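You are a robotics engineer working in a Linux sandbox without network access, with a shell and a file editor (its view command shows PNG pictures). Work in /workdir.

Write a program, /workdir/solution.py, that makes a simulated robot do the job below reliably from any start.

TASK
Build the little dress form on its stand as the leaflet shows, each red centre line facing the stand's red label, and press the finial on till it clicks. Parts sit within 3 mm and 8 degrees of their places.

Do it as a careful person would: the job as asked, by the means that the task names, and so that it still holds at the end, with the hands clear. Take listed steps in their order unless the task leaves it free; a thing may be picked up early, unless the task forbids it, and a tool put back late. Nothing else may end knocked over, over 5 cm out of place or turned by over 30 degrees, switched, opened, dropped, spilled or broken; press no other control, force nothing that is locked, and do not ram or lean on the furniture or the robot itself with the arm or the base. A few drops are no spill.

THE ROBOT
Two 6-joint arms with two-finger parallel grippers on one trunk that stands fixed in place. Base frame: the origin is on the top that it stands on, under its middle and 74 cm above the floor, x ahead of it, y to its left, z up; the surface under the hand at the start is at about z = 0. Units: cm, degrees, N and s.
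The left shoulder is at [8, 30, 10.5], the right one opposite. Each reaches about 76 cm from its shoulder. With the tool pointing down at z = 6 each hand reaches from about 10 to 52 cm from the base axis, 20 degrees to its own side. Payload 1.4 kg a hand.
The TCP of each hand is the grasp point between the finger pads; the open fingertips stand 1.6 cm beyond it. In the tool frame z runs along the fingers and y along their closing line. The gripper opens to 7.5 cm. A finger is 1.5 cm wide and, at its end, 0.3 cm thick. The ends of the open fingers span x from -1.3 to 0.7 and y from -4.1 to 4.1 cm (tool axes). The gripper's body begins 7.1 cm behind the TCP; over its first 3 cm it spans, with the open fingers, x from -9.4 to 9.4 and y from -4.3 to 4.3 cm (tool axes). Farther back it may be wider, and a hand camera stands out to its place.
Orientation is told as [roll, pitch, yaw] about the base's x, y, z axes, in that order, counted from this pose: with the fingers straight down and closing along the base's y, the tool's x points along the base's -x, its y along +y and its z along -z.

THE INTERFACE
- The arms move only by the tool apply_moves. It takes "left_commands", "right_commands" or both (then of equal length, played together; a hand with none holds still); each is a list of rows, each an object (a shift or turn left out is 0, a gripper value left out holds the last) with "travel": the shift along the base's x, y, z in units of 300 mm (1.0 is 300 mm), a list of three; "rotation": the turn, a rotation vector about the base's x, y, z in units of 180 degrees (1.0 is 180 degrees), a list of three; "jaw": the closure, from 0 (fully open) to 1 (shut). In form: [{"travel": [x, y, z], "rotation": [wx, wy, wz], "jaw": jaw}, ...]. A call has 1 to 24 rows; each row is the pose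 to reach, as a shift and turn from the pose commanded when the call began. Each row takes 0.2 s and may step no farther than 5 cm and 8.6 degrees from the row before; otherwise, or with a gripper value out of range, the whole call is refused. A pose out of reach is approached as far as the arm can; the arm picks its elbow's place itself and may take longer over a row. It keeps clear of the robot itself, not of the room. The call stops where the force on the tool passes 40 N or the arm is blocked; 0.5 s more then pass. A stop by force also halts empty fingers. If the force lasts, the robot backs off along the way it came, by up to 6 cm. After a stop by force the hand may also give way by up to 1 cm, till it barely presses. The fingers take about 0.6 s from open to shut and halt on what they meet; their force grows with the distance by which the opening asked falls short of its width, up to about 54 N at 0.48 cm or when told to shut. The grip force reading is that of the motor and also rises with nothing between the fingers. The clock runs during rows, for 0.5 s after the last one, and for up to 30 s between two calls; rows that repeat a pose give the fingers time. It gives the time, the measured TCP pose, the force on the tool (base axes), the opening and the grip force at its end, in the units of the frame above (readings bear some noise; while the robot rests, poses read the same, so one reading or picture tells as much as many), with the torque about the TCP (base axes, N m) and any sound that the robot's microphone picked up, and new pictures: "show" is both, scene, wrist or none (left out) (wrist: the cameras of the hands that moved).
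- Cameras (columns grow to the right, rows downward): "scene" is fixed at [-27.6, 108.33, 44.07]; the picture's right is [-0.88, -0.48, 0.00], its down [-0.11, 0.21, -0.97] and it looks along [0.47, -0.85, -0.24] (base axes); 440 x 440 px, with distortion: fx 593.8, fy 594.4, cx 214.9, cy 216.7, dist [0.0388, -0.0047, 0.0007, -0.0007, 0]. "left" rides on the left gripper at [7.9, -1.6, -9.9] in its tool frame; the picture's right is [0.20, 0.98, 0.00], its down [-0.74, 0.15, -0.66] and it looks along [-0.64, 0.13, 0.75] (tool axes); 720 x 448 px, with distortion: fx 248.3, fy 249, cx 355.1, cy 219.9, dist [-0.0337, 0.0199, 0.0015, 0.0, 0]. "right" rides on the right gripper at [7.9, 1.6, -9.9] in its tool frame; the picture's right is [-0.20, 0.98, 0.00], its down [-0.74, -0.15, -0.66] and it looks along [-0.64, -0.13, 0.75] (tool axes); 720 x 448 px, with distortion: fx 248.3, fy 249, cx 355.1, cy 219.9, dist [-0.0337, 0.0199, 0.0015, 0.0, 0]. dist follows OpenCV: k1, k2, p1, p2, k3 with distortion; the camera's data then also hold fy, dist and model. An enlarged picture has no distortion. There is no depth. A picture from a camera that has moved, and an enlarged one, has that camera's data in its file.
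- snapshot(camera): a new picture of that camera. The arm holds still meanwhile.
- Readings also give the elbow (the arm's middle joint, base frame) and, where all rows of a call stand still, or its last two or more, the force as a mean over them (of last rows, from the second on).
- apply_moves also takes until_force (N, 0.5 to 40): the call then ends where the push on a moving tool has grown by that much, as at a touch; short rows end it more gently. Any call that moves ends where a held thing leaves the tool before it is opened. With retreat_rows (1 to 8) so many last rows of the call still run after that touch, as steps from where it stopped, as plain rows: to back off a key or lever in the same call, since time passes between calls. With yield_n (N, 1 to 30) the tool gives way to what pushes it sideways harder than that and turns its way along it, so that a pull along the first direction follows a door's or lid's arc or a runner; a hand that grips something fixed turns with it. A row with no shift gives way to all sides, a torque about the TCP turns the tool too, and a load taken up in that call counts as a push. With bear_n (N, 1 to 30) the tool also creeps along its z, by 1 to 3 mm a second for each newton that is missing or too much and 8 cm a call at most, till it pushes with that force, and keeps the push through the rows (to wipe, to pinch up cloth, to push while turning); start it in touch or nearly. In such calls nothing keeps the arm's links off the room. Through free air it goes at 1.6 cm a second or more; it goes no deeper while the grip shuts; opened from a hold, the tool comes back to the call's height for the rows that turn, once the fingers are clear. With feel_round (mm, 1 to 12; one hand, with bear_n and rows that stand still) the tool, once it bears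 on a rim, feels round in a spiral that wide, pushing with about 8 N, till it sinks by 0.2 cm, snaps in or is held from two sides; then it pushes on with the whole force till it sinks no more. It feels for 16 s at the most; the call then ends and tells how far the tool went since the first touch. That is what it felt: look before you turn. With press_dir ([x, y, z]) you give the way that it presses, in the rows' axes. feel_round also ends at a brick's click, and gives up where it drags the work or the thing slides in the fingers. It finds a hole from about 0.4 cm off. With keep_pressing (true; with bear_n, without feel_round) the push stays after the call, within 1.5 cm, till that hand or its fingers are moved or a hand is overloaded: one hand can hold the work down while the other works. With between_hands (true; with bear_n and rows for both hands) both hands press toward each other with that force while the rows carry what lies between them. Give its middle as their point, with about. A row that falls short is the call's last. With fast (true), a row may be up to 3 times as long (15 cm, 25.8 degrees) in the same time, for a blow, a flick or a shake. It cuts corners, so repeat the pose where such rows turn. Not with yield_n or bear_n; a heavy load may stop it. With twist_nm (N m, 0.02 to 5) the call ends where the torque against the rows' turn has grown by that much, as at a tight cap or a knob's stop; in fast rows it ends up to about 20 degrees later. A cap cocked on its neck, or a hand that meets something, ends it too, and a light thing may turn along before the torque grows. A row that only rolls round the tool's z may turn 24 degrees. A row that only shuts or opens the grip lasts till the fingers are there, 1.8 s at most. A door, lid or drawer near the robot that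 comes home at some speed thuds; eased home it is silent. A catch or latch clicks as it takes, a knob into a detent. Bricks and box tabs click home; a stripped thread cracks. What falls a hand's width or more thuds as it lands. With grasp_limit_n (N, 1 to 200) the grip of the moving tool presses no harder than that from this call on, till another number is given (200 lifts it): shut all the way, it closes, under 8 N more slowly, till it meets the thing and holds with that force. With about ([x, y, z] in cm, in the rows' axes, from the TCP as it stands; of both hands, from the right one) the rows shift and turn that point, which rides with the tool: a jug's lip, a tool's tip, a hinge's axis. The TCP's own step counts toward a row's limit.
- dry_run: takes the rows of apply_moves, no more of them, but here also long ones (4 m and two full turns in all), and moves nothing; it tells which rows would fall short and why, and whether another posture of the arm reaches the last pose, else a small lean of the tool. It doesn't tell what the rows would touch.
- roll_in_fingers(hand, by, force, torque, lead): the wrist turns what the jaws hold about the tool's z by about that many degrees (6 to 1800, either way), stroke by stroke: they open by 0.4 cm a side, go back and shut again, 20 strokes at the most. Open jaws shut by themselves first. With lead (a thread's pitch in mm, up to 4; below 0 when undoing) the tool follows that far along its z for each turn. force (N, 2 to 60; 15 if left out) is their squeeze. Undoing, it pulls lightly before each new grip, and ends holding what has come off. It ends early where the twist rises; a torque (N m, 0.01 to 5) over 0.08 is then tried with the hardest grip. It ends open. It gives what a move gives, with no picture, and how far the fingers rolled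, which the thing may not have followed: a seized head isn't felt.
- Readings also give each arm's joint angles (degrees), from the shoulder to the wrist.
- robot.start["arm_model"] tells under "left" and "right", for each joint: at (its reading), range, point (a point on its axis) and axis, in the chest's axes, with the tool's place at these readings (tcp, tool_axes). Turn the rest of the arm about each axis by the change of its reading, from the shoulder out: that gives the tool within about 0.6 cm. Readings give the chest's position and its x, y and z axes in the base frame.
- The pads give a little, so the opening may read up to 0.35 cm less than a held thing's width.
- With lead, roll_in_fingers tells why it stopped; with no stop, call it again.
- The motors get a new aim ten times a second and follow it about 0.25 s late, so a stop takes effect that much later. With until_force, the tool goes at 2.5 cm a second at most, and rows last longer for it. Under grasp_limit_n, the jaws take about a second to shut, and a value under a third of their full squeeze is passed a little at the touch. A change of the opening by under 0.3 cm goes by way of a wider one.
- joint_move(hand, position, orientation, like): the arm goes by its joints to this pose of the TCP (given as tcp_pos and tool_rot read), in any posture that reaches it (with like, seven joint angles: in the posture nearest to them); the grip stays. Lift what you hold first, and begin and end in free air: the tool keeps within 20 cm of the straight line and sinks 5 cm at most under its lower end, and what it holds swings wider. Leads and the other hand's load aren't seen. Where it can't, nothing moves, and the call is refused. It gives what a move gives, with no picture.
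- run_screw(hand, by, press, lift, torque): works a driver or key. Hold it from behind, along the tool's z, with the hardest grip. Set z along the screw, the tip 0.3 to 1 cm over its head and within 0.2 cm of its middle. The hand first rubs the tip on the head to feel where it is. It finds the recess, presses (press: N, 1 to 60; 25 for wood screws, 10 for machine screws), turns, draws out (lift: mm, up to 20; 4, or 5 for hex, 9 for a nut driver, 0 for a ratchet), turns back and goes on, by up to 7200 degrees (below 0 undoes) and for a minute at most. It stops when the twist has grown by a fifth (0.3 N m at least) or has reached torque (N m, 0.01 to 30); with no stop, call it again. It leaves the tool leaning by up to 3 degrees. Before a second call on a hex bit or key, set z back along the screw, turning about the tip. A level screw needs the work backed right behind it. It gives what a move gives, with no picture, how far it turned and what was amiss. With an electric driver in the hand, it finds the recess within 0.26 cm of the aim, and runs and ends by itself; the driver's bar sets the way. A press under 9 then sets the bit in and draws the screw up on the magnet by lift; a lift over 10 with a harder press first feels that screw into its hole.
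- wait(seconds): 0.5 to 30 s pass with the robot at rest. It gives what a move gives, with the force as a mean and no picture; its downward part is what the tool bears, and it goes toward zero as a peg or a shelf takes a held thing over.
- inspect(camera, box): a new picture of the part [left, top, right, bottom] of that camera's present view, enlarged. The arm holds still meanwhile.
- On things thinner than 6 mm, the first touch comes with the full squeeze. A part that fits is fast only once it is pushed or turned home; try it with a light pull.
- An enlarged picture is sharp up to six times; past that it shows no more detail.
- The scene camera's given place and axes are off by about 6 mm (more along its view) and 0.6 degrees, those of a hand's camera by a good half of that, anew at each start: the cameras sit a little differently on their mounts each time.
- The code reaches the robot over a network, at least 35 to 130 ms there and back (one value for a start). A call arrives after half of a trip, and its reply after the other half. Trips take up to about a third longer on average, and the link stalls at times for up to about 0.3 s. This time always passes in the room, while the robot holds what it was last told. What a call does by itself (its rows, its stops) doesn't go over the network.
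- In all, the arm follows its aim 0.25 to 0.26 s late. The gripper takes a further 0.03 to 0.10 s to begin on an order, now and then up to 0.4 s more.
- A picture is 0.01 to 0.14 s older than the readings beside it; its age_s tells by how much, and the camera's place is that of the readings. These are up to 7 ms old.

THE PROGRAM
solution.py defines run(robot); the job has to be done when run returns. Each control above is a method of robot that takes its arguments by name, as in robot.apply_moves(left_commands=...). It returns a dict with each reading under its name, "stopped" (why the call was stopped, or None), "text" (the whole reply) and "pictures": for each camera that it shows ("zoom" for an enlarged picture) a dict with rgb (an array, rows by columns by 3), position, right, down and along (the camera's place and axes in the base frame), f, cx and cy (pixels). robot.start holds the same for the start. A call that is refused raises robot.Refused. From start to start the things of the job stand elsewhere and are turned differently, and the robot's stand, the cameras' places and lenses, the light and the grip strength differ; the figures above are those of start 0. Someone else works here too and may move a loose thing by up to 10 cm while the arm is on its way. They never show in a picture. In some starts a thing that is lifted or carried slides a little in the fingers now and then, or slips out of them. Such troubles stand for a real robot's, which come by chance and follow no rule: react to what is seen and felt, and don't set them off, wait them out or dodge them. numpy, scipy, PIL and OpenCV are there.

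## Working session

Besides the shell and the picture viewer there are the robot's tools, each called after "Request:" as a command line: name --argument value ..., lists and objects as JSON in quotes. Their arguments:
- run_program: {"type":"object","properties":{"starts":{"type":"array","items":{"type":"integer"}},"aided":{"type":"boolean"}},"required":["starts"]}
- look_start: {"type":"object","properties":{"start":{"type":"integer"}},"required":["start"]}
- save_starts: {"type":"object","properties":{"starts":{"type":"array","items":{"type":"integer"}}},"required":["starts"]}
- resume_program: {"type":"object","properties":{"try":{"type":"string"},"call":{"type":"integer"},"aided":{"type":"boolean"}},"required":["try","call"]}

Start 0 reads:
clock: 0.0
left_tcp_pos: [39.8, 29.63, 12.43]
left_tool_rot: [-0.5, 1.1, 0.0]
left_force: [0.4, -1.3, 0.8]
left_wrist_torque: [0.0, -0.01, 0.01]
left_finger_gap: 7.5
left_grasp_force: 0.0
left_joint angles: [0.3, 25.9, 0.0, 73.1, 82.1, 89.5, 0.4]
left_elbow: [19.5, 29.9, 34.32]
right_tcp_pos: [39.61, -29.64, 12.46]
right_tool_rot: [0.3, 2.2, -0.1]
right_force: [0.2, 0.4, 0.0]
right_wrist_torque: [0.0, 0.0, -0.02]
right_finger_gap: 7.5
right_grasp_force: 0.1
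right_joint angles: [0.4, 26.5, 0.0, 72.3, 83.4, 89.7, 0.4]
right_elbow: [19.78, -29.91, 34.11]
chest position: [-0.0, -0.0, 10.51]
chest axes: [[1.0, 0.0, 0.0], [0.0, 1.0, 0.0], [0.0, 0.0, 1.0]]
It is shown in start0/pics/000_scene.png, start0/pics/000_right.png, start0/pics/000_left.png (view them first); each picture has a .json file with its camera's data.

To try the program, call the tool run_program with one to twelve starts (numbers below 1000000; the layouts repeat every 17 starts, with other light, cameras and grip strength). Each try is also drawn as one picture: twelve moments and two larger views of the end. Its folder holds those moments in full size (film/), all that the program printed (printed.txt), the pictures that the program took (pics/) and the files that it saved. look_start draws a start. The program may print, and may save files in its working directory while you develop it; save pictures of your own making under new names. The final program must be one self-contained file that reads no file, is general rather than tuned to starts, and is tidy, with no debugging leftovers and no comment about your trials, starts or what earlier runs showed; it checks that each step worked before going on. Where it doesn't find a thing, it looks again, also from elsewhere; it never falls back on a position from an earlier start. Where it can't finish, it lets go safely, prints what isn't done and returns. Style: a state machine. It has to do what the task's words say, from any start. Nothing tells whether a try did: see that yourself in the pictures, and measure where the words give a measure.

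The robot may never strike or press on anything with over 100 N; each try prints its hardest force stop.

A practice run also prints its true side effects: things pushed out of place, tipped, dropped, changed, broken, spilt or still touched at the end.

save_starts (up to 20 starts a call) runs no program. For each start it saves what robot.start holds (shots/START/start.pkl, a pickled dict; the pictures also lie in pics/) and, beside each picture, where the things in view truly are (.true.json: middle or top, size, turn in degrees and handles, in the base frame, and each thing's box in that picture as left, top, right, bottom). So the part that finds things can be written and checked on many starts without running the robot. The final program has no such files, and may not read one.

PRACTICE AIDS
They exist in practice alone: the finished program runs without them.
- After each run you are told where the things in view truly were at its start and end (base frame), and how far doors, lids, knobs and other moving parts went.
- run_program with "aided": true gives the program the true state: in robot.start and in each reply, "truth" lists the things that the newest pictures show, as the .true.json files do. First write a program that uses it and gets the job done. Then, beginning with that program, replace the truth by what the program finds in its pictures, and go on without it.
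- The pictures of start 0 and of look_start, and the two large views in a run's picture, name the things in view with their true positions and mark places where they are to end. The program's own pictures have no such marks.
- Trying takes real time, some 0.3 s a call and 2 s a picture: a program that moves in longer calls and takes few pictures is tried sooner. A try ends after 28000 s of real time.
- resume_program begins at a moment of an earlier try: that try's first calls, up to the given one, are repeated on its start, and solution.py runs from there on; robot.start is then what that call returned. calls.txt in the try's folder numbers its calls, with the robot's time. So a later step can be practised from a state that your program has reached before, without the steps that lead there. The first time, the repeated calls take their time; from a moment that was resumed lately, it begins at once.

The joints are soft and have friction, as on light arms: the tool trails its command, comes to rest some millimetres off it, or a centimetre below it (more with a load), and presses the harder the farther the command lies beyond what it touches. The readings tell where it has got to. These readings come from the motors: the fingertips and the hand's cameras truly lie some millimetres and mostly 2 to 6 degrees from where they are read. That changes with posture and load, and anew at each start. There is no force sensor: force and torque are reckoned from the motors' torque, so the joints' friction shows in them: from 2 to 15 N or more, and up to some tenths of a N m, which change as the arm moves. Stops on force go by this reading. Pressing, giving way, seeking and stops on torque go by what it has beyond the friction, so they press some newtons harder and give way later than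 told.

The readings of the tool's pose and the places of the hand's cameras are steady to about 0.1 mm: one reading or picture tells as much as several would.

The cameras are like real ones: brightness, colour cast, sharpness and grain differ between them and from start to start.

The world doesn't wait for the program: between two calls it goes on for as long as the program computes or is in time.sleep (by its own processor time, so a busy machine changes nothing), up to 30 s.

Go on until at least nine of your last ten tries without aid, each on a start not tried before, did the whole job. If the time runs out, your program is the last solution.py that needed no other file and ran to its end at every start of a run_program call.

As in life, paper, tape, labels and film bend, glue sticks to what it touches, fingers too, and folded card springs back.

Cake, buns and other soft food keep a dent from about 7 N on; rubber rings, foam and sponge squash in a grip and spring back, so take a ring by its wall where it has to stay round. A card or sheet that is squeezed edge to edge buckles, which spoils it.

```bash
cd /workdir; ls -laR . | head -50; cat start0/pics/*.json; nproc; free -g; python3 -c "import cv2, scipy, numpy; print(cv2.__version__, scipy.__version__, numpy.__version__)"; pip list 2>/dev/null
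```

```text
.:
total 16
drwxr-xr-x  4 agent agent 4096 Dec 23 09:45 .
drwxr-xr-x 22 root  root  4096 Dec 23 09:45 ..
drwxr-xr-x  2 agent agent 4096 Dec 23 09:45 pics
drwxr-xr-x  3 agent agent 4096 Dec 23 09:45 start0

./pics:
total 8
drwxr-xr-x 2 agent agent 4096 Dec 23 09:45 .
drwxr-xr-x 4 agent agent 4096 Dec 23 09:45 ..

./start0:
total 12
drwxr-xr-x 3 agent agent 4096 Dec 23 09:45 .
drwxr-xr-x 4 agent agent 4096 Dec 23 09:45 ..
drwxr-xr-x 2 agent agent 4096 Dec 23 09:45 pics

./start0/pics:
total 1200
drwxr-xr-x 2 agent agent   4096 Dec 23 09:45 .
drwxr-xr-x 3 agent agent   4096 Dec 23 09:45 ..
-rw-r--r-- 1 agent agent    268 Jan  1  1970 000_left.json
-rw-r--r-- 1 agent agent 441247 Jan  1  1970 000_left.png
-rw-r--r-- 1 agent agent    268 Jan  1  1970 000_right.json
-rw-r--r-- 1 agent agent 453240 Jan  1  1970 000_right.png
-rw-r--r-- 1 agent agent    274 Jan  1  1970 000_scene.json
-rw-r--r-- 1 agent agent 311064 Jan  1  1970 000_scene.png
{"position": [32.04, 27.99, 22.54], "right": [-0.204, 0.9789, -0.0041], "down": [0.7508, 0.1592, 0.641], "along": [0.6282, 0.1276, -0.7675], "f": 248.3, "cx": 355.1, "cy": 219.9, "fy": 249.0, "dist": [-0.0337, 0.0199, 0.0015, 0.0, 0], "model": "radial", "age_s": 0.05}{"position": [32.02, -28.03, 22.73], "right": [0.2039, 0.979, -0.0028], "down": [0.763, -0.1572, 0.6269], "along": [0.6133, -0.13, -0.7791], "f": 248.3, "cx": 355.1, "cy": 219.9, "fy": 249.0, "dist": [-0.0337, 0.0199, 0.0015, 0.0, 0], "model": "radial", "age_s": 0.03}{"position": [-27.6, 108.33, 44.07], "right": [-0.876, -0.4824, 0.0], "down": [-0.1144, 0.2077, -0.9715], "along": [0.4686, -0.851, -0.2371], "f": 593.8, "cx": 214.9, "cy": 216.7, "fy": 594.4, "dist": [0.0388, -0.0047, 0.0007, -0.0007, 0], "model": "radial", "age_s": 0.096}2
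               total        used        free      shared  buff/cache   available
Mem:               3           0           3           0           0           3
Swap:              0           0           0
4.12.0 1.16.1 2.3.5
```

View /workdir/start0/pics/000_scene.png

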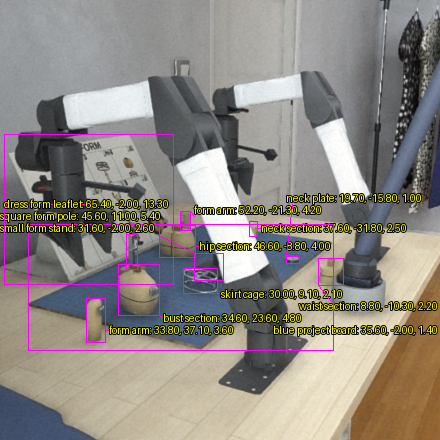

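View /workdir/start0/pics/000_right.png

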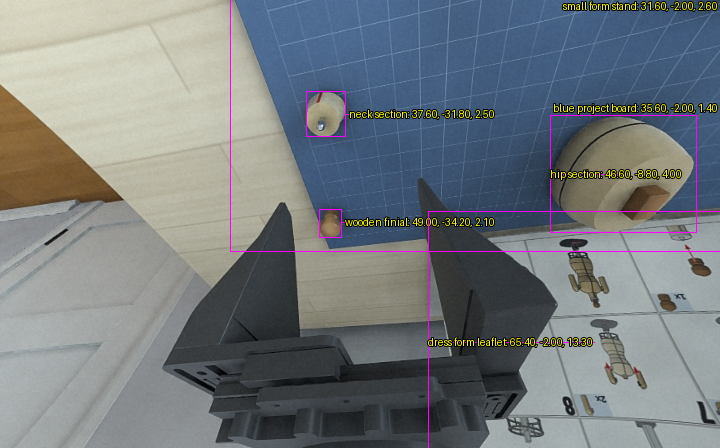

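View /workdir/start0/pics/000_left.png

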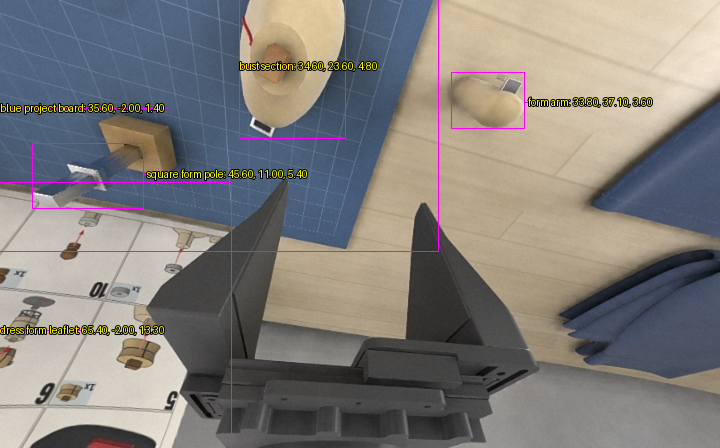

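Request:
save_starts --starts '[0,1,2,3,4,5,6,7,8,9,10,11,12,13,14,15,16]'

```text
shots/0: start.pkl, pics/000_scene.true.json, pics/000_right.true.json, pics/000_left.true.json
shots/1: start.pkl, pics/000_scene.true.json, pics/000_right.true.json, pics/000_left.true.json
shots/2: start.pkl, pics/000_scene.true.json, pics/000_right.true.json, pics/000_left.true.json
shots/3: start.pkl, pics/000_scene.true.json, pics/000_right.true.json, pics/000_left.true.json
shots/4: start.pkl, pics/000_scene.true.json, pics/000_right.true.json, pics/000_left.true.json
shots/5: start.pkl, pics/000_scene.true.json, pics/000_right.true.json, pics/000_left.true.json
shots/6: start.pkl, pics/000_scene.true.json, pics/000_right.true.json, pics/000_left.true.json
shots/7: start.pkl, pics/000_scene.true.json, pics/000_right.true.json, pics/000_left.true.json
shots/8: start.pkl, pics/000_scene.true.json, pics/000_right.true.json, pics/000_left.true.json
shots/9: start.pkl, pics/000_scene.true.json, pics/000_right.true.json, pics/000_left.true.json
shots/10: start.pkl, pics/000_scene.true.json, pics/000_right.true.json, pics/000_left.true.json
shots/11: start.pkl, pics/000_scene.true.json, pics/000_right.true.json, pics/000_left.true.json
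shots/12: start.pkl, pics/000_scene.true.json, pics/000_right.true.json, pics/000_left.true.json
shots/13: start.pkl, pics/000_scene.true.json, pics/000_right.true.json, pics/000_left.true.json
shots/14: start.pkl, pics/000_scene.true.json, pics/000_right.true.json, pics/000_left.true.json
shots/15: start.pkl, pics/000_scene.true.json, pics/000_right.true.json, pics/000_left.true.json
shots/16: start.pkl, pics/000_scene.true.json, pics/000_right.true.json, pics/000_left.true.json
```

Request:
look_start --start 1

```text
clock: 0.0
left_tcp_pos: [39.93, 29.6, 11.41]
left_tool_rot: [-0.4, 0.7, -0.1]
left_force: [-0.3, 0.3, -0.6]
left_wrist_torque: [-0.03, -0.02, -0.02]
left_finger_gap: 7.51
left_grasp_force: 0.1
left_joint angles: [0.4, 25.7, 0.0, 75.7, 79.4, 89.6, 0.4]
left_elbow: [19.4, 29.9, 34.29]
right_tcp_pos: [39.61, -29.7, 12.13]
right_tool_rot: [0.2, 2.2, -0.1]
right_force: [-0.3, -0.2, 0.6]
right_wrist_torque: [-0.02, 0.0, 0.02]
right_finger_gap: 7.51
right_grasp_force: 0.0
right_joint angles: [0.3, 26.5, 0.0, 73.0, 82.7, 89.8, 0.5]
right_elbow: [19.8, -29.91, 34.09]
chest position: [-0.01, -0.01, 10.49]
chest axes: [[1.0, 0.0, 0.0], [0.0, 1.0, 0.0], [0.0, 0.0, 1.0]]
pictures: runs/002_start1/pics/000_scene.png, runs/002_start1/pics/000_right.png, runs/002_start1/pics/000_left.png
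```

```bash
cd /workdir; ls shots/0 shots/0/pics; cat shots/0/pics/000_scene.true.json | python3 -m json.tool --compact; python3 -c "
import pickle
s=pickle.load(open('shots/0/start.pkl','rb'))
for k,v in s.items():
    if k=='pictures':
        for c,p in v.items(): print(c,{a:(b if a!='rgb' else b.shape) for a,b in p.items()})
    else: print(k,v)
"
```

```text
shots/0:
pics
start.pkl

shots/0/pics:
000_left.json
000_left.png
000_left.true.json
000_right.json
000_right.png
000_right.true.json
000_scene.json
000_scene.png
000_scene.true.json
{"time_s":0.0,"things":[{"name":"square form pole","centre":[45.6,11.0,5.4],"size":[1.8,1.8,9.6],"yaw":-90.0,"tilt":0,"foot_top_z":[0.6,10.2],"box":[126,234,137,269]},{"name":"skirt cage","centre":[30.0,9.1,2.1],"size":[8.8,5.6,3.1],"yaw":-16.0,"tilt":0,"foot_top_z":[0.5,3.6],"box":[183,268,217,293]},{"name":"hip section","centre":[46.6,-8.8,4.0],"size":[9.0,5.7,6.8],"yaw":-180.0,"tilt":0,"foot_top_z":[0.6,7.4],"box":[159,225,195,257]},{"name":"waist section","centre":[8.8,-10.3,2.2],"size":[7.3,4.8,4.4],"yaw":-83.0,"tilt":0,"foot_top_z":[0.0,4.4],"box":[318,258,343,285]},{"name":"bust section","centre":[34.6,23.6,4.8],"size":[10.2,5.8,8.4],"yaw":-16.0,"tilt":0,"foot_top_z":[0.6,9.0],"box":[118,264,159,315]},{"name":"neck section","centre":[37.6,-31.8,2.5],"size":[3.3,2.8,3.9],"yaw":-88.0,"tilt":0,"foot_top_z":[0.6,4.5],"box":[249,221,257,236]},{"name":"form arm","centre":[52.2,-21.3,4.2],"size":[3.0,2.7,7.2],"yaw":-79.0,"tilt":0,"foot_top_z":[0.6,7.8],"box":[180,211,190,230]},{"name":"form arm","centre":[33.8,37.1,3.6],"size":[3.0,2.7,7.2],"yaw":0.0,"tilt":0,"foot_top_z":[0.0,7.2],"box":[86,298,105,342]},{"name":"neck plate","centre":[19.7,-15.8,1.0],"size":[3.0,3.0,0.8],"yaw":92.0,"tilt":0,"foot_top_z":[0.6,1.4],"box":[286,256,299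,263]},{"name":"wooden finial","centre":[49.0,-34.2,2.1],"size":[2.3,2.3,3.0],"yaw":-135.0,"tilt":0,"foot_top_z":[0.6,3.6]},{"name":"blue project board","centre":[35.6,-2.0,1.4],"size":[68.0,38.0,2.8],"yaw":-90.0,"tilt":0,"foot_top_z":[0.0,2.8],"box":[28,224,333,350]},{"name":"small form stand","centre":[31.6,-2.0,2.6],"size":[11.6,9.3,4.0],"yaw":-90.0,"tilt":0,"foot_top_z":[0.6,4.6],"box":[194,253,223,280]},{"name":"dress form leaflet","centre":[65.4,-2.0,13.3],"size":[42.0,19.3,26.5],"yaw":-90.0,"tilt":0,"foot_top_z":[0.0,26.5],"box":[4,134,173,284]}]}
stopped None
text clock: 0.0
left_tcp_pos: [39.8, 29.63, 12.43]
left_tool_rot: [-0.5, 1.1, 0.0]
left_force: [0.4, -1.3, 0.8]
left_wrist_torque: [0.0, -0.01, 0.01]
left_finger_gap: 7.5
left_grasp_force: 0.0
left_joint angles: [0.3, 25.9, 0.0, 73.1, 82.1, 89.5, 0.4]
left_elbow: [19.5, 29.9, 34.32]
right_tcp_pos: [39.61, -29.64, 12.46]
right_tool_rot: [0.3, 2.2, -0.1]
right_force: [0.2, 0.4, 0.0]
right_wrist_torque: [0.0, 0.0, -0.02]
right_finger_gap: 7.5
right_grasp_force: 0.1
right_joint angles: [0.4, 26.5, 0.0, 72.3, 83.4, 89.7, 0.4]
right_elbow: [19.78, -29.91, 34.11]
chest position: [-0.0, -0.0, 10.51]
chest axes: [[1.0, 0.0, 0.0], [0.0, 1.0, 0.0], [0.0, 0.0, 1.0]]
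clock 0.0
left_tcp_pos [39.8, 29.63, 12.43]
left_tool_rot [-0.5, 1.1, 0.0]
left_force [0.4, -1.3, 0.8]
left_wrist_torque [0.0, -0.01, 0.01]
left_finger_gap 7.5
left_grasp_force 0.0
left_joint angles [0.3, 25.9, 0.0, 73.1, 82.1, 89.5, 0.4]
left_elbow [19.5, 29.9, 34.32]
right_tcp_pos [39.61, -29.64, 12.46]
right_tool_rot [0.3, 2.2, -0.1]
right_force [0.2, 0.4, 0.0]
right_wrist_torque [0.0, 0.0, -0.02]
right_finger_gap 7.5
right_grasp_force 0.1
right_joint angles [0.4, 26.5, 0.0, 72.3, 83.4, 89.7, 0.4]
right_elbow [19.78, -29.91, 34.11]
chest position [-0.0, -0.0, 10.51]
chest axes [[1.0, 0.0, 0.0], [0.0, 1.0, 0.0], [0.0, 0.0, 1.0]]
scene {'position': array([-27.6 , 108.33,  44.07]), 'right': array([-0.876 , -0.4824,  0.    ]), 'down': array([-0.1144,  0.2077, -0.9715]), 'along': array([ 0.4686, -0.851 , -0.2371]), 'f': 593.8, 'cx': 214.9, 'cy': 216.7, 'fy': 594.4, 'dist': array([ 0.0388, -0.0047,  0.0007, -0.0007,  0.    ]), 'model': 'radial', 'age_s': 0.096, 'rgb': (440, 440, 3)}
right {'position': array([ 32.02, -28.03,  22.73]), 'right': array([ 0.2039,  0.979 , -0.0028]), 'down': array([ 0.763 , -0.1572,  0.6269]), 'along': array([ 0.6133, -0.13  , -0.7791]), 'f': 248.3, 'cx': 355.1, 'cy': 219.9, 'fy': 249.0, 'dist': array([-0.0337,  0.0199,  0.0015,  0.    ,  0.    ]), 'model': 'radial', 'age_s': 0.03, 'rgb': (448, 720, 3)}
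left {'position': array([32.04, 27.99, 22.54]), 'right': array([-0.204 ,  0.9789, -0.0041]), 'down': array([0.7508, 0.1592, 0.641 ]), 'along': array([ 0.6282,  0.1276, -0.7675]), 'f': 248.3, 'cx': 355.1, 'cy': 219.9, 'fy': 249.0, 'dist': array([-0.0337,  0.0199,  0.0015,  0.    ,  0.    ]), 'model': 'radial', 'age_s': 0.05, 'rgb': (448, 720, 3)}
arm_model {'left': {'at': [0.35, 25.86, 0.0, 73.11, 82.08, 89.54, 0.39], 'range': [[-148.0, 173.0], [-88.0, 118.0], [0.0, 0.0], [2.0, 175.0], [-88.0, 88.0], [2.0, 178.0], [-118.0, 118.0]], 'point': [[6.0, 30.0, -4.09], [8.0, 29.99, 0.0], [8.0, 29.99, 0.0], [19.52, 29.92, 23.76], [44.65, 29.76, 25.86], [48.47, 29.74, 18.39], [44.45, 29.74, 14.94]], 'axis': [[0.0, 0.0, -1.0], [0.0061, 1.0, 0.0], [0.0, 0.0, 0.0], [0.0061, 1.0, 0.0], [0.0061, 1.0, 0.0], [0.9998, -0.0061, -0.0184], [0.0185, 0.008, 0.9998]], 'slides': [False, False, False, False, False, False, False], 'tcp': [39.81, 29.63, 1.92], 'tool_axes': [[-0.9998, -0.0006, 0.0185], [-0.0008, 1.0, -0.0079], [-0.0185, -0.008, -0.9998]]}, 'right': {'at': [0.36, 26.52, 0.0, 72.26, 83.42, 89.65, 0.44], 'range': [[-148.0, 173.0], [-88.0, 118.0], [0.0, 0.0], [2.0, 175.0], [-88.0, 88.0], [2.0, 178.0], [-118.0, 118.0]], 'point': [[6.0, -30.0, -4.09], [8.0, -29.98, 0.0], [8.0, -29.98, 0.0], [19.79, -29.91, 23.63], [44.91, -29.75, 25.82], [48.58, -29.73, 18.27], [44.5, -29.74, 14.9]], 'axis': [[0.0, 0.0, 1.0], [-0.0063, 1.0, 0.0], [0.0, 0.0, 0.0], [-0.0063, 1.0, 0.0], [-0.0063, 1.0, 0.0], [-0.9992, -0.0063, 0.0383], [-0.0384, 0.0058, -0.9992]], 'slides': [False, False, False, False, False, False, False], 'tcp': [39.6, -29.65, 1.97], 'tool_axes': [[-0.9993, 0.0015, 0.0384], [0.0017, 1.0, 0.0057], [-0.0384, 0.0058, -0.9992]]}}
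```

View /workdir/runs/002_start1/pics/000_scene.png

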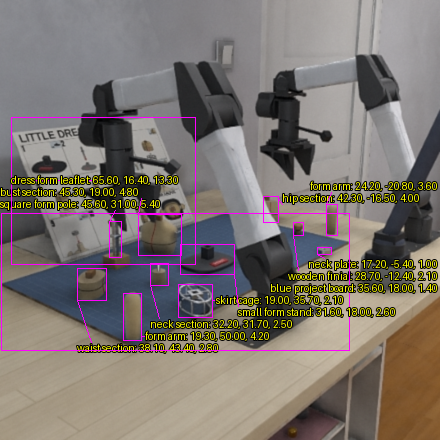

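```bash
cd /workdir; cat > lay.py <<'E'
import json,glob,pickle
import numpy as np, cv2
ims=[]
for s in range(17):
    T={}
    for c in ['scene','left','right']:
        for t in json.load(open(f'shots/{s}/pics/000_{c}.true.json'))['things']:
            T[(t['name'],tuple(t['centre']))]=t
    st=pickle.load(open(f'shots/{s}/start.pkl','rb'))
    print('---',s, st['pictures']['scene']['position'], st['left_tcp_pos'], st['right_tcp_pos'])
    im=np.full((560,400,3),255,np.uint8)
    def P(x,y): return (int((x+5)*5),int(280-y*4.5*1))
    for k,t in sorted(T.items()):
        print('  ',t['name'].ljust(20),t['centre'],t['size'],t['yaw'],t['tilt'],t['foot_top_z'], {a:b for a,b in t.items() if a not in('name','centre','size','yaw','tilt','foot_top_z','box')} or '')
E
python3 lay.py
```

```text
--- 0 [-27.6  108.33  44.07] [39.8, 29.63, 12.43] [39.61, -29.64, 12.46]
   blue project board   [35.6, -2.0, 1.4] [68.0, 38.0, 2.8] -90.0 0 [0.0, 2.8] 
   bust section         [34.6, 23.6, 4.8] [10.2, 5.8, 8.4] -16.0 0 [0.6, 9.0] 
   dress form leaflet   [65.4, -2.0, 13.3] [42.0, 19.3, 26.5] -90.0 0 [0.0, 26.5] 
   form arm             [33.8, 37.1, 3.6] [3.0, 2.7, 7.2] 0.0 0 [0.0, 7.2] 
   form arm             [52.2, -21.3, 4.2] [3.0, 2.7, 7.2] -79.0 0 [0.6, 7.8] 
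   hip section          [46.6, -8.8, 4.0] [9.0, 5.7, 6.8] -180.0 0 [0.6, 7.4] 
   neck plate           [19.7, -15.8, 1.0] [3.0, 3.0, 0.8] 92.0 0 [0.6, 1.4] 
   neck section         [37.6, -31.8, 2.5] [3.3, 2.8, 3.9] -88.0 0 [0.6, 4.5] 
   skirt cage           [30.0, 9.1, 2.1] [8.8, 5.6, 3.1] -16.0 0 [0.5, 3.6] 
   small form stand     [31.6, -2.0, 2.6] [11.6, 9.3, 4.0] -90.0 0 [0.6, 4.6] 
   square form pole     [45.6, 11.0, 5.4] [1.8, 1.8, 9.6] -90.0 0 [0.6, 10.2] 
   waist section        [8.8, -10.3, 2.2] [7.3, 4.8, 4.4] -83.0 0 [0.0, 4.4] 
   wooden finial        [49.0, -34.2, 2.1] [2.3, 2.3, 3.0] -135.0 0 [0.6, 3.6] 
--- 1 [-45.53 106.4   45.49] [39.93, 29.6, 11.41] [39.61, -29.7, 12.13]
   blue project board   [35.6, 18.0, 1.4] [68.0, 38.0, 2.8] -90.0 0 [0.0, 2.8] 
   bust section         [45.3, 19.0, 4.8] [10.2, 5.8, 8.4] -166.0 0 [0.6, 9.0] 
   dress form leaflet   [65.6, 16.4, 13.3] [42.0, 19.3, 26.5] -90.0 0 [0.0, 26.5] 
   form arm             [19.3, 50.0, 4.2] [3.0, 2.7, 7.2] 136.0 0 [0.6, 7.8] 
   form arm             [24.2, -20.8, 3.6] [3.0, 2.7, 7.2] 100.0 0 [0.0, 7.2] 
   hip section          [42.3, -16.5, 4.0] [9.0, 5.7, 6.8] -103.0 8 [-0.1, 8.0] 
   neck plate           [17.2, -5.4, 1.0] [3.0, 3.0, 0.8] 39.0 0 [0.6, 1.4] 
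   neck section         [32.2, 31.7, 2.5] [3.3, 2.8, 3.9] 29.0 0 [0.6, 4.5] 
   skirt cage           [19.0, 35.7, 2.1] [8.8, 5.6, 3.1] -25.0 0 [0.5, 3.6] 
   small form stand     [31.6, 18.0, 2.6] [11.6, 9.3, 4.0] -90.0 0 [0.6, 4.6] 
   square form pole     [45.6, 31.0, 5.4] [1.8, 1.8, 9.6] -90.0 0 [0.6, 10.2] 
   waist section        [38.1, 43.4, 2.8] [7.3, 4.8, 4.4] -58.0 0 [0.6, 5.0] 
   wooden finial        [28.7, -12.4, 2.1] [2.3, 2.3, 3.0] -167.0 0 [0.6, 3.6] 
--- 2 [  7.61 -80.1   34.01] [25.0, 48.74, 11.15] [39.85, -29.62, 11.82]
   blue project board   [35.6, 8.0, 1.4] [68.0, 38.0, 2.8] -90.0 0 [0.0, 2.8] 
   bust section         [19.9, 35.7, 4.8] [10.2, 5.8, 8.4] 70.0 0 [0.6, 9.0] 
   form arm             [47.2, 2.0, 4.2] [3.0, 2.7, 7.2] -167.0 0 [0.6, 7.8] 
   form arm             [52.0, 30.0, 4.2] [3.0, 2.7, 7.2] -52.0 0 [0.6, 7.8] 
   hip section          [47.1, -24.3, 4.0] [9.0, 5.7, 6.8] 159.0 0 [0.6, 7.4] 
   neck plate           [32.3, -24.0, 1.0] [3.0, 3.0, 0.8] -48.0 0 [0.6, 1.4] 
   neck section         [24.1, -18.8, 2.5] [3.3, 2.8, 3.9] -120.0 0 [0.6, 4.5] 
   skirt cage           [48.2, 13.8, 2.1] [8.8, 5.6, 3.1] -98.0 0 [0.5, 3.6] 
   small form stand     [31.6, 8.0, 2.6] [11.6, 9.3, 4.0] -90.0 0 [0.6, 4.6] 
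   square form pole     [45.6, 21.0, 5.4] [1.8, 1.8, 9.6] -90.0 0 [0.6, 10.2] 
   waist section        [44.9, 39.6, 2.8] [7.3, 4.8, 4.4] -89.0 0 [0.6, 5.0] 
   wooden finial        [40.7, 9.8, 2.1] [2.3, 2.3, 3.0] -11.0 0 [0.6, 3.6] 
--- 3 [ -62.87 -118.3    76.06] [39.87, 29.62, 11.11] [39.86, -29.62, 11.91]
   blue project board   [35.6, 8.0, 1.4] [68.0, 38.0, 2.8] -90.0 0 [0.0, 2.8] 
   bust section         [40.6, 35.7, 4.8] [10.2, 5.8, 8.4] -89.0 0 [0.6, 9.0] 
   dress form leaflet   [65.4, 8.0, 13.3] [42.0, 19.3, 26.5] -90.0 0 [0.0, 26.5] 
   form arm             [27.0, -29.8, 3.6] [3.0, 2.7, 7.2] 24.0 0 [0.0, 7.2] 
   form arm             [35.4, 17.4, 4.2] [3.0, 2.7, 7.2] -65.0 0 [0.6, 7.8] 
   hip section          [49.1, -18.9, 4.0] [9.0, 5.7, 6.8] 121.0 0 [0.6, 7.4] 
   neck plate           [41.1, -2.2, 1.0] [3.0, 3.0, 0.8] -103.0 0 [0.6, 1.4] 
   neck section         [48.8, 11.7, 2.5] [3.3, 2.8, 3.9] 19.0 0 [0.6, 4.5] 
   skirt cage           [18.7, 39.1, 2.1] [8.8, 5.6, 3.1] 54.0 0 [0.5, 3.6] 
   small form stand     [31.6, 8.0, 2.6] [11.6, 9.3, 4.0] -90.0 0 [0.6, 4.6] 
   square form pole     [45.6, 21.0, 5.4] [1.8, 1.8, 9.6] -90.0 0 [0.6, 10.2] 
   waist section        [32.0, 26.5, 2.8] [7.3, 4.8, 4.4] -129.0 0 [0.6, 5.0] 
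   wooden finial        [39.0, -8.3, 2.1] [2.3, 2.3, 3.0] 45.0 0 [0.6, 3.6] 
--- 4 [ -0.32  28.5  133.13] [39.88, 29.62, 10.88] [39.92, -29.6, 11.66]
   blue project board   [35.6, 8.0, 1.4] [68.0, 38.0, 2.8] -90.0 0 [0.0, 2.8] 
   bust section         [49.7, 34.2, 4.8] [10.2, 5.8, 8.4] 84.0 0 [0.6, 9.0] 
   dress form leaflet   [65.4, 8.0, 13.3] [42.0, 19.3, 26.5] -90.0 0 [0.0, 26.5] 
   form arm             [30.6, 46.2, 3.6] [3.0, 2.7, 7.2] -136.0 0 [0.0, 7.2] 
   form arm             [51.1, 1.6, 4.2] [3.0, 2.7, 7.2] -147.0 0 [0.6, 7.8] 
   hip section          [35.8, -23.4, 4.0] [9.0, 5.7, 6.8] 70.0 0 [0.6, 7.4] 
   neck plate           [21.4, -15.7, 1.0] [3.0, 3.0, 0.8] -117.0 0 [0.6, 1.4] 
   neck section         [11.5, -12.3, 1.9] [3.3, 2.8, 3.9] -9.0 0 [0.0, 3.9] 
   skirt cage           [20.9, 2.4, 2.1] [8.8, 5.6, 3.1] 91.0 0 [0.5, 3.6] 
   small form stand     [31.6, 8.0, 2.6] [11.6, 9.3, 4.0] -90.0 0 [0.6, 4.6] 
   square form pole     [45.6, 21.0, 5.4] [1.8, 1.8, 9.6] -90.0 0 [0.6, 10.2] 
   waist section        [15.9, 15.1, 2.7] [7.3, 4.8, 4.4] 109.0 12 [-0.2, 5.6] 
   wooden finial        [47.5, -5.4, 2.1] [2.3, 2.3, 3.0] 36.0 0 [0.6, 3.6] 
--- 5 [  3.75   4.36 103.79] [39.71, 29.65, 11.23] [39.84, -29.61, 11.89]
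   blue project board   [35.6, -12.0, 1.4] [68.0, 38.0, 2.8] -90.0 0 [0.0, 2.8] 
   bust section         [46.6, -7.7, 4.8] [10.2, 5.8, 8.4] -139.0 0 [0.6, 9.0] 
   dress form leaflet   [65.8, -11.4, 13.3] [42.0, 19.3, 26.5] -89.0 0 [0.0, 26.5] 
   form arm             [11.6, -17.2, 1.4] [3.0, 2.7, 7.2] 87.0 91 [-0.4, 3.2] 
   form arm             [27.6, 24.8, 3.6] [3.0, 2.7, 7.2] 32.0 0 [0.0, 7.2] 
   hip section          [23.4, -27.8, 4.0] [9.0, 5.7, 6.8] -59.0 0 [0.6, 7.4] 
   neck plate           [23.6, -0.7, 1.0] [3.0, 3.0, 0.8] -32.0 0 [0.6, 1.4] 
   neck section         [31.2, -0.7, 2.5] [3.3, 2.8, 3.9] -102.0 0 [0.6, 4.5] 
   skirt cage           [42.3, 20.9, 2.1] [8.8, 5.6, 3.1] 90.0 0 [0.5, 3.6] 
   small form stand     [31.6, -12.0, 2.6] [11.6, 9.3, 4.0] -90.0 0 [0.6, 4.6] 
   square form pole     [45.6, 1.0, 5.4] [1.8, 1.8, 9.6] -90.0 0 [0.6, 10.2] 
   waist section        [20.8, 11.0, 2.8] [7.3, 4.8, 4.4] -121.0 0 [0.6, 5.0] 
   wooden finial        [24.1, -10.1, 2.1] [2.3, 2.3, 3.0] -177.0 0 [0.6, 3.6] 
--- 6 [ -78.23 -107.56   41.65] [39.77, 29.63, 11.16] [39.88, -29.62, 11.85]
   blue project board   [35.6, 8.0, 1.4] [68.0, 38.0, 2.8] -90.0 0 [0.0, 2.8] 
   bust section         [48.3, 32.0, 4.8] [10.2, 5.8, 8.4] -27.0 0 [0.6, 9.0] 
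   dress form leaflet   [65.4, 8.0, 13.3] [42.0, 19.3, 26.5] -90.0 0 [0.0, 26.5] 
   form arm             [39.0, 13.5, 4.2] [3.0, 2.7, 7.2] 87.0 0 [0.6, 7.8] 
   form arm             [42.0, 45.4, 3.6] [3.0, 2.7, 7.2] -176.0 0 [0.0, 7.2] 
   hip section          [30.3, -21.3, 4.0] [9.0, 5.7, 6.8] -88.0 0 [0.6, 7.4] 
   neck plate           [49.6, -6.2, 1.0] [3.0, 3.0, 0.8] 99.0 0 [0.6, 1.4] 
   neck section         [30.3, 18.0, 2.5] [3.3, 2.8, 3.9] -70.0 0 [0.6, 4.5] 
   skirt cage           [19.0, 5.2, 2.1] [8.8, 5.6, 3.1] 89.0 0 [0.5, 3.6] 
   small form stand     [31.6, 8.0, 2.6] [11.6, 9.3, 4.0] -90.0 0 [0.6, 4.6] 
   square form pole     [45.6, 21.0, 5.4] [1.8, 1.8, 9.6] -90.0 0 [0.6, 10.2] 
   teal project board   [36.7, 8.0, -19.1] [68.0, 42.0, 0.6] -90.0 0 [-19.4, -18.8] 
   waist section        [33.9, 30.6, 2.8] [7.3, 4.8, 4.4] -122.0 0 [0.6, 5.0] 
   wooden finial        [22.5, -22.9, 2.1] [2.3, 2.3, 3.0] 162.0 0 [0.6, 3.6] 
--- 7 [ -69.35 -109.12   69.91] [39.94, 29.64, 12.14] [39.77, -29.61, 11.47]
   blue project board   [35.6, 3.0, 1.4] [68.0, 38.0, 2.8] -90.0 0 [0.0, 2.8] 
   bust section         [35.4, 19.1, 4.8] [10.2, 5.8, 8.4] -165.0 0 [0.6, 9.0] 
   dress form leaflet   [65.4, 3.0, 13.3] [42.0, 19.3, 26.5] -90.0 0 [0.0, 26.5] 
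   form arm             [22.0, 24.7, 4.2] [3.0, 2.7, 7.2] -25.0 0 [0.6, 7.8] 
   hip section          [41.2, -19.6, 4.0] [9.0, 5.7, 6.8] -93.0 0 [0.6, 7.4] 
   neck plate           [20.3, -6.1, 1.0] [3.0, 3.0, 0.8] 83.0 0 [0.6, 1.4] 
   neck section         [39.3, 9.1, 2.5] [3.3, 2.8, 3.9] -96.0 0 [0.6, 4.5] 
   skirt cage           [23.5, 39.4, 1.8] [8.8, 5.6, 3.1] -162.0 7 [-0.2, 3.8] 
   small form stand     [31.6, 3.0, 2.6] [11.6, 9.3, 4.0] -90.0 0 [0.6, 4.6] 
   square form pole     [45.6, 16.0, 5.4] [1.8, 1.8, 9.6] -90.0 0 [0.6, 10.2] 
   waist section        [6.8, 16.1, 2.2] [7.3, 4.8, 4.4] -145.0 0 [0.0, 4.4] 
   wooden finial        [22.1, 5.8, 2.1] [2.3, 2.3, 3.0] -173.0 0 [0.6, 3.6] 
--- 8 [  6.66 -21.4  105.11] [39.89, 29.65, 11.95] [39.94, -29.65, 11.02]
   blue project board   [35.6, 3.0, 1.4] [68.0, 38.0, 2.8] -90.0 0 [0.0, 2.8] 
   bust section         [27.6, 21.1, 4.8] [10.2, 5.8, 8.4] -137.0 0 [0.6, 9.0] 
   dress form leaflet   [65.4, 3.0, 13.3] [42.0, 19.3, 26.5] -90.0 0 [0.0, 26.5] 
   form arm             [35.0, 36.2, 4.2] [3.0, 2.7, 7.2] 37.0 0 [0.6, 7.8] 
   form arm             [51.8, -17.9, 4.2] [3.0, 2.7, 7.2] -68.0 0 [0.6, 7.8] 
   hip section          [47.3, -31.9, 3.9] [9.0, 5.7, 6.8] -67.0 7 [-0.1, 8.0] 
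   neck plate           [27.4, -15.7, 1.0] [3.0, 3.0, 0.8] 103.0 0 [0.6, 1.4] 
   neck section         [40.9, 8.1, 2.5] [3.3, 2.8, 3.9] -23.0 0 [0.6, 4.5] 
   skirt cage           [13.9, -2.1, 1.8] [8.8, 5.6, 3.1] 121.0 6 [-0.3, 3.8] 
   small form stand     [31.6, 3.0, 2.6] [11.6, 9.3, 4.0] -90.0 0 [0.6, 4.6] 
   square form pole     [45.6, 16.0, 5.4] [1.8, 1.8, 9.6] -90.0 0 [0.6, 10.2] 
   waist section        [1.9, 16.7, 2.2] [7.3, 4.8, 4.4] 14.0 0 [0.0, 4.4] 
   wooden finial        [51.4, -9.9, 2.1] [2.3, 2.3, 3.0] 96.0 0 [0.6, 3.6] 
--- 9 [-0.71 -9.6  98.64] [39.73, 29.57, 11.21] [39.83, -29.61, 11.93]
   blue project board   [35.6, -2.0, 1.4] [68.0, 38.0, 2.8] -90.0 0 [0.0, 2.8] 
   bust section         [47.3, 30.9, 4.8] [10.2, 5.8, 8.4] -161.0 0 [0.6, 9.0] 
   dress form leaflet   [65.5, 1.1, 13.3] [42.0, 19.3, 26.5] -90.0 0 [0.0, 26.5] 
   form arm             [39.8, -15.4, 4.2] [3.0, 2.7, 7.2] -154.0 0 [0.6, 7.8] 
   form arm             [42.7, 1.5, 4.2] [3.0, 2.7, 7.2] -40.0 0 [0.6, 7.8] 
   hip section          [47.5, -28.4, 4.0] [9.0, 5.7, 6.8] 127.0 0 [0.6, 7.4] 
   neck plate           [17.1, -16.7, 1.0] [3.0, 3.0, 0.8] -162.0 0 [0.6, 1.4] 
   neck section         [35.7, -23.2, 2.5] [3.3, 2.8, 3.9] -115.0 0 [0.6, 4.5] 
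   skirt cage           [17.5, 29.2, 2.1] [8.8, 5.6, 3.1] 166.0 0 [0.5, 3.6] 
   small form stand     [31.6, -2.0, 2.6] [11.6, 9.3, 4.0] -90.0 0 [0.6, 4.6] 
   square form pole     [45.6, 11.0, 5.4] [1.8, 1.8, 9.6] -90.0 0 [0.6, 10.2] 
   waist section        [20.2, -0.3, 2.8] [7.3, 4.8, 4.4] -35.0 0 [0.6, 5.0] 
   wooden finial        [30.9, 6.9, 2.1] [2.3, 2.3, 3.0] -55.0 0 [0.6, 3.6] 
--- 10 [-41.28 102.49  46.22] [39.55, 29.73, 11.7] [39.82, -29.65, 11.92]
   blue project board   [35.6, -2.0, 1.4] [68.0, 38.0, 2.8] -90.0 0 [0.0, 2.8] 
   bust section         [50.2, 31.1, 4.8] [10.2, 5.8, 8.4] -131.0 0 [0.6, 9.0] 
   dress form leaflet   [65.4, -2.0, 13.3] [42.0, 19.3, 26.5] -90.0 0 [0.0, 26.5] 
   form arm             [22.3, -23.9, 4.2] [3.0, 2.7, 7.2] 112.0 0 [0.6, 7.8] 
   form arm             [33.8, 36.9, 1.3] [3.0, 2.7, 7.2] 177.0 89 [-0.5, 3.2] 
   hip section          [20.9, -1.7, 4.0] [9.0, 5.7, 6.8] -172.0 0 [0.6, 7.4] 
   neck plate           [40.4, -9.7, 1.0] [3.0, 3.0, 0.8] -152.0 0 [0.6, 1.4] 
   neck section         [41.0, 12.6, 2.5] [3.3, 2.8, 3.9] -26.0 0 [0.6, 4.5] 
   skirt cage           [25.1, -14.2, 2.1] [8.8, 5.6, 3.1] -45.0 0 [0.5, 3.6] 
   small form stand     [31.6, -2.0, 2.6] [11.6, 9.3, 4.0] -90.0 0 [0.6, 4.6] 
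   square form pole     [45.6, 11.0, 5.4] [1.8, 1.8, 9.6] -90.0 0 [0.6, 10.2] 
   waist section        [37.9, 33.0, 2.7] [7.3, 4.8, 4.4] -76.0 8 [-0.1, 5.4] 
   wooden finial        [42.2, -1.2, 2.1] [2.3, 2.3, 3.0] -160.0 0 [0.6, 3.6] 
--- 11 [ 6.71 -8.22 95.42] [39.85, 29.59, 11.24] [39.86, -29.65, 11.91]
   blue project board   [35.6, 8.0, 1.4] [68.0, 38.0, 2.8] -90.0 0 [0.0, 2.8] 
   bust section         [46.5, 12.5, 4.8] [10.2, 5.8, 8.4] -77.0 0 [0.6, 9.0] 
   dress form leaflet   [65.9, 9.2, 13.3] [42.0, 19.3, 26.5] -89.0 0 [0.0, 26.5] 
   form arm             [17.8, 6.2, 4.2] [3.0, 2.7, 7.2] 32.0 0 [0.6, 7.8] 
   form arm             [49.1, 1.0, 4.2] [3.0, 2.7, 7.2] 103.0 0 [0.6, 7.8] 
   hip section          [47.7, -12.4, 4.0] [9.0, 5.7, 6.8] 121.0 0 [0.6, 7.4] 
   neck plate           [35.4, -12.2, 1.0] [3.0, 3.0, 0.8] -13.0 0 [0.6, 1.4] 
   neck section         [15.6, -1.7, 2.3] [3.3, 2.8, 3.9] -124.0 18 [-0.2, 4.8] 
   skirt cage           [38.9, 33.4, 2.1] [8.8, 5.6, 3.1] 25.0 0 [0.5, 3.6] 
   small form stand     [31.6, 8.0, 2.6] [11.6, 9.3, 4.0] -90.0 0 [0.6, 4.6] 
   square form pole     [45.6, 21.0, 5.4] [1.8, 1.8, 9.6] -90.0 0 [0.6, 10.2] 
   waist section        [33.4, 24.4, 2.8] [7.3, 4.8, 4.4] -11.0 0 [0.6, 5.0] 
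   wooden finial        [38.5, 17.3, 2.1] [2.3, 2.3, 3.0] 35.0 0 [0.6, 3.6] 
--- 12 [-14.18 -93.76  44.28] [39.58, 29.71, 13.1] [39.92, -29.67, 11.42]
   blue project board   [35.6, -12.0, 1.4] [68.0, 38.0, 2.8] -90.0 0 [0.0, 2.8] 
   bust section         [47.5, 15.2, 4.8] [10.2, 5.8, 8.4] -85.0 0 [0.6, 9.0] 
   dress form leaflet   [65.4, -12.0, 13.3] [42.0, 19.3, 26.5] -90.0 0 [0.0, 26.5] 
   form arm             [7.1, -13.6, 3.6] [3.0, 2.7, 7.2] 81.0 0 [0.0, 7.2] 
   form arm             [16.8, 12.3, 4.2] [3.0, 2.7, 7.2] -91.0 0 [0.6, 7.8] 
   hip section          [32.5, -48.1, 3.8] [9.0, 5.7, 6.8] 8.0 7 [-0.1, 7.6] 
   neck plate           [46.9, -42.4, 1.0] [3.0, 3.0, 0.8] 65.0 0 [0.6, 1.4] 
   neck section         [43.1, -13.2, 2.5] [3.3, 2.8, 3.9] 157.0 0 [0.6, 4.5] 
   skirt cage           [14.2, 20.2, 1.8] [8.8, 5.6, 3.1] 150.0 6 [-0.2, 3.9] 
   small form stand     [31.6, -12.0, 2.6] [11.6, 9.3, 4.0] -90.0 0 [0.6, 4.6] 
   square form pole     [45.6, 1.0, 5.4] [1.8, 1.8, 9.6] -90.0 0 [0.6, 10.2] 
   waist section        [29.7, 22.8, 2.7] [7.3, 4.8, 4.4] -85.0 8 [0.0, 5.4] 
   wooden finial        [7.8, -4.5, 1.5] [2.3, 2.3, 3.0] -55.0 0 [0.0, 3.0] 
--- 13 [ 6.25  2.26 99.1 ] [39.75, 29.66, 11.25] [39.9, -29.66, 11.92]
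   blue project board   [35.6, -2.0, 1.4] [68.0, 38.0, 2.8] -90.0 0 [0.0, 2.8] 
   bust section         [50.8, 27.5, 4.8] [10.2, 5.8, 8.4] -144.0 0 [0.6, 9.0] 
   dress form leaflet   [65.4, -2.0, 13.3] [42.0, 19.3, 26.5] -90.0 0 [0.0, 26.5] 
   form arm             [25.2, 8.9, 4.2] [3.0, 2.7, 7.2] -39.0 0 [0.6, 7.8] 
   form arm             [39.2, -2.9, 4.2] [3.0, 2.7, 7.2] 171.0 0 [0.6, 7.8] 
   hip section          [38.0, -37.0, 3.9] [9.0, 5.7, 6.8] -11.0 10 [-0.1, 7.9] 
   neck plate           [21.6, 0.5, 1.0] [3.0, 3.0, 0.8] 0.0 0 [0.6, 1.4] 
   neck section         [27.4, -11.8, 2.5] [3.3, 2.8, 3.9] 147.0 0 [0.6, 4.5] 
   skirt cage           [36.9, 26.6, 2.1] [8.8, 5.6, 3.1] -112.0 0 [0.5, 3.6] 
   small form stand     [31.6, -2.0, 2.6] [11.6, 9.3, 4.0] -90.0 0 [0.6, 4.6] 
   square form pole     [45.6, 11.0, 5.4] [1.8, 1.8, 9.6] -90.0 0 [0.6, 10.2] 
   waist section        [14.9, 16.2, 2.6] [7.3, 4.8, 4.4] -179.0 7 [0.0, 5.2] 
   wooden finial        [26.1, -24.0, 2.1] [2.3, 2.3, 3.0] -86.0 0 [0.6, 3.6] 
--- 14 [ -76.3  -110.29   62.92] [39.77, 29.6, 11.19] [39.87, -29.64, 11.88]
   blue project board   [35.6, 3.0, 1.4] [68.0, 38.0, 2.8] -90.0 0 [0.0, 2.8] 
   bust section         [45.1, 36.3, 4.8] [10.2, 5.8, 8.4] -94.0 0 [0.6, 9.0] 
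   dress form leaflet   [65.4, 3.0, 13.3] [42.0, 19.3, 26.5] -90.0 0 [0.0, 26.5] 
   form arm             [18.8, -4.6, 4.2] [3.0, 2.7, 7.2] -129.0 0 [0.6, 7.8] 
   form arm             [54.0, 27.2, 4.2] [3.0, 2.7, 7.2] -7.0 0 [0.6, 7.8] 
   hip section          [38.2, -20.6, 4.0] [9.0, 5.7, 6.8] -123.0 0 [0.6, 7.4] 
   neck plate           [41.7, 5.9, 1.0] [3.0, 3.0, 0.8] 59.0 0 [0.6, 1.4] 
   neck section         [25.1, -7.8, 2.5] [3.3, 2.8, 3.9] -41.0 0 [0.6, 4.5] 
   skirt cage           [20.0, 8.0, 2.1] [8.8, 5.6, 3.1] 5.0 0 [0.5, 3.6] 
   small form stand     [31.6, 3.0, 2.6] [11.6, 9.3, 4.0] -90.0 0 [0.6, 4.6] 
   square form pole     [45.6, 16.0, 5.4] [1.8, 1.8, 9.6] -90.0 0 [0.6, 10.2] 
   waist section        [38.6, 13.6, 2.8] [7.3, 4.8, 4.4] 4.0 0 [0.6, 5.0] 
--- 15 [-75.22 111.64  71.37] [39.8, 29.63, 11.24] [39.84, -29.66, 11.91]
   blue project board   [35.6, -2.0, 1.4] [68.0, 38.0, 2.8] -90.0 0 [0.0, 2.8] 
   bust section         [36.2, 10.0, 4.8] [10.2, 5.8, 8.4] -23.0 0 [0.6, 9.0] 
   dress form leaflet   [65.4, -2.0, 13.3] [42.0, 19.3, 26.5] -90.0 0 [0.0, 26.5] 
   form arm             [10.7, -13.9, 3.6] [3.0, 2.7, 7.2] 68.0 0 [0.0, 7.2] 
   form arm             [19.5, 0.5, 4.2] [3.0, 2.7, 7.2] -30.0 0 [0.6, 7.8] 
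   hip section          [45.1, -1.9, 4.0] [9.0, 5.7, 6.8] -87.0 0 [0.6, 7.4] 
   neck plate           [37.2, -13.6, 1.0] [3.0, 3.0, 0.8] -46.0 0 [0.6, 1.4] 
   neck section         [36.6, -21.2, 2.5] [3.3, 2.8, 3.9] 15.0 0 [0.6, 4.5] 
   skirt cage           [19.2, 10.0, 2.1] [8.8, 5.6, 3.1] -38.0 0 [0.5, 3.6] 
   small form stand     [31.6, -2.0, 2.6] [11.6, 9.3, 4.0] -90.0 0 [0.6, 4.6] 
   square form pole     [45.6, 11.0, 5.4] [1.8, 1.8, 9.6] -90.0 0 [0.6, 10.2] 
   waist section        [47.2, 29.3, 2.8] [7.3, 4.8, 4.4] -167.0 0 [0.6, 5.0] 
   wooden finial        [49.3, 9.2, 2.1] [2.3, 2.3, 3.0] 91.0 0 [0.6, 3.6] 
--- 16 [ -72.73 -116.76   55.14] [39.68, 29.62, 11.21] [39.88, -29.69, 11.88]
   blue project board   [35.6, 8.0, 1.4] [68.0, 38.0, 2.8] -90.0 0 [0.0, 2.8] 
   bust section         [43.0, 29.9, 4.8] [10.2, 5.8, 8.4] -161.0 0 [0.6, 9.0] 
   dress form leaflet   [65.4, 8.0, 13.3] [42.0, 19.3, 26.5] -90.0 0 [0.0, 26.5] 
   form arm             [22.3, -23.8, 4.2] [3.0, 2.7, 7.2] -35.0 0 [0.6, 7.8] 
   form arm             [37.1, 21.5, 4.2] [3.0, 2.7, 7.2] -71.0 0 [0.6, 7.8] 
   neck plate           [42.2, -2.4, 1.0] [3.0, 3.0, 0.8] 88.0 0 [0.6, 1.4] 
   neck section         [35.2, -17.8, 2.5] [3.3, 2.8, 3.9] 137.0 0 [0.6, 4.5] 
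   skirt cage           [13.7, 12.9, 1.8] [8.8, 5.6, 3.1] 11.0 5 [-0.2, 3.8] 
   small form stand     [31.6, 8.0, 2.6] [11.6, 9.3, 4.0] -90.0 0 [0.6, 4.6] 
   square form pole     [45.6, 21.0, 5.4] [1.8, 1.8, 9.6] -90.0 0 [0.6, 10.2] 
   waist section        [37.6, 38.2, 2.8] [7.3, 4.8, 4.4] -3.0 0 [0.6, 5.0] 
   wooden finial        [17.9, -8.4, 2.1] [2.3, 2.3, 3.0] -30.0 0 [0.6, 3.6] 
```

```bash
cd /workdir; mkdir -p v; python3 -c "
import cv2,numpy as np
ims=[cv2.imread(f'shots/{s}/pics/000_scene.png') for s in range(17)]
for i,m in enumerate(ims): cv2.putText(m,str(i),(5,25),0,1,(0,0,255),2)
print([m.shape for m in ims])
ims=[cv2.resize(m,(440,440)) for m in ims]
ims+= [np.zeros_like(ims[0])]
cv2.imwrite('v/sc1.png',np.vstack([np.hstack(ims[r*3:r*3+3]) for r in range(3)]))
cv2.imwrite('v/sc2.png',np.vstack([np.hstack(ims[9+r*3:9+r*3+3]) for r in range(3)]))
"
```

```text
[(440, 440, 3), (440, 440, 3), (440, 440, 3), (440, 440, 3), (440, 440, 3), (440, 440, 3), (440, 440, 3), (440, 440, 3), (440, 440, 3), (440, 440, 3), (440, 440, 3), (440, 440, 3), (440, 440, 3), (440, 440, 3), (440, 440, 3), (440, 440, 3), (440, 440, 3)]
```

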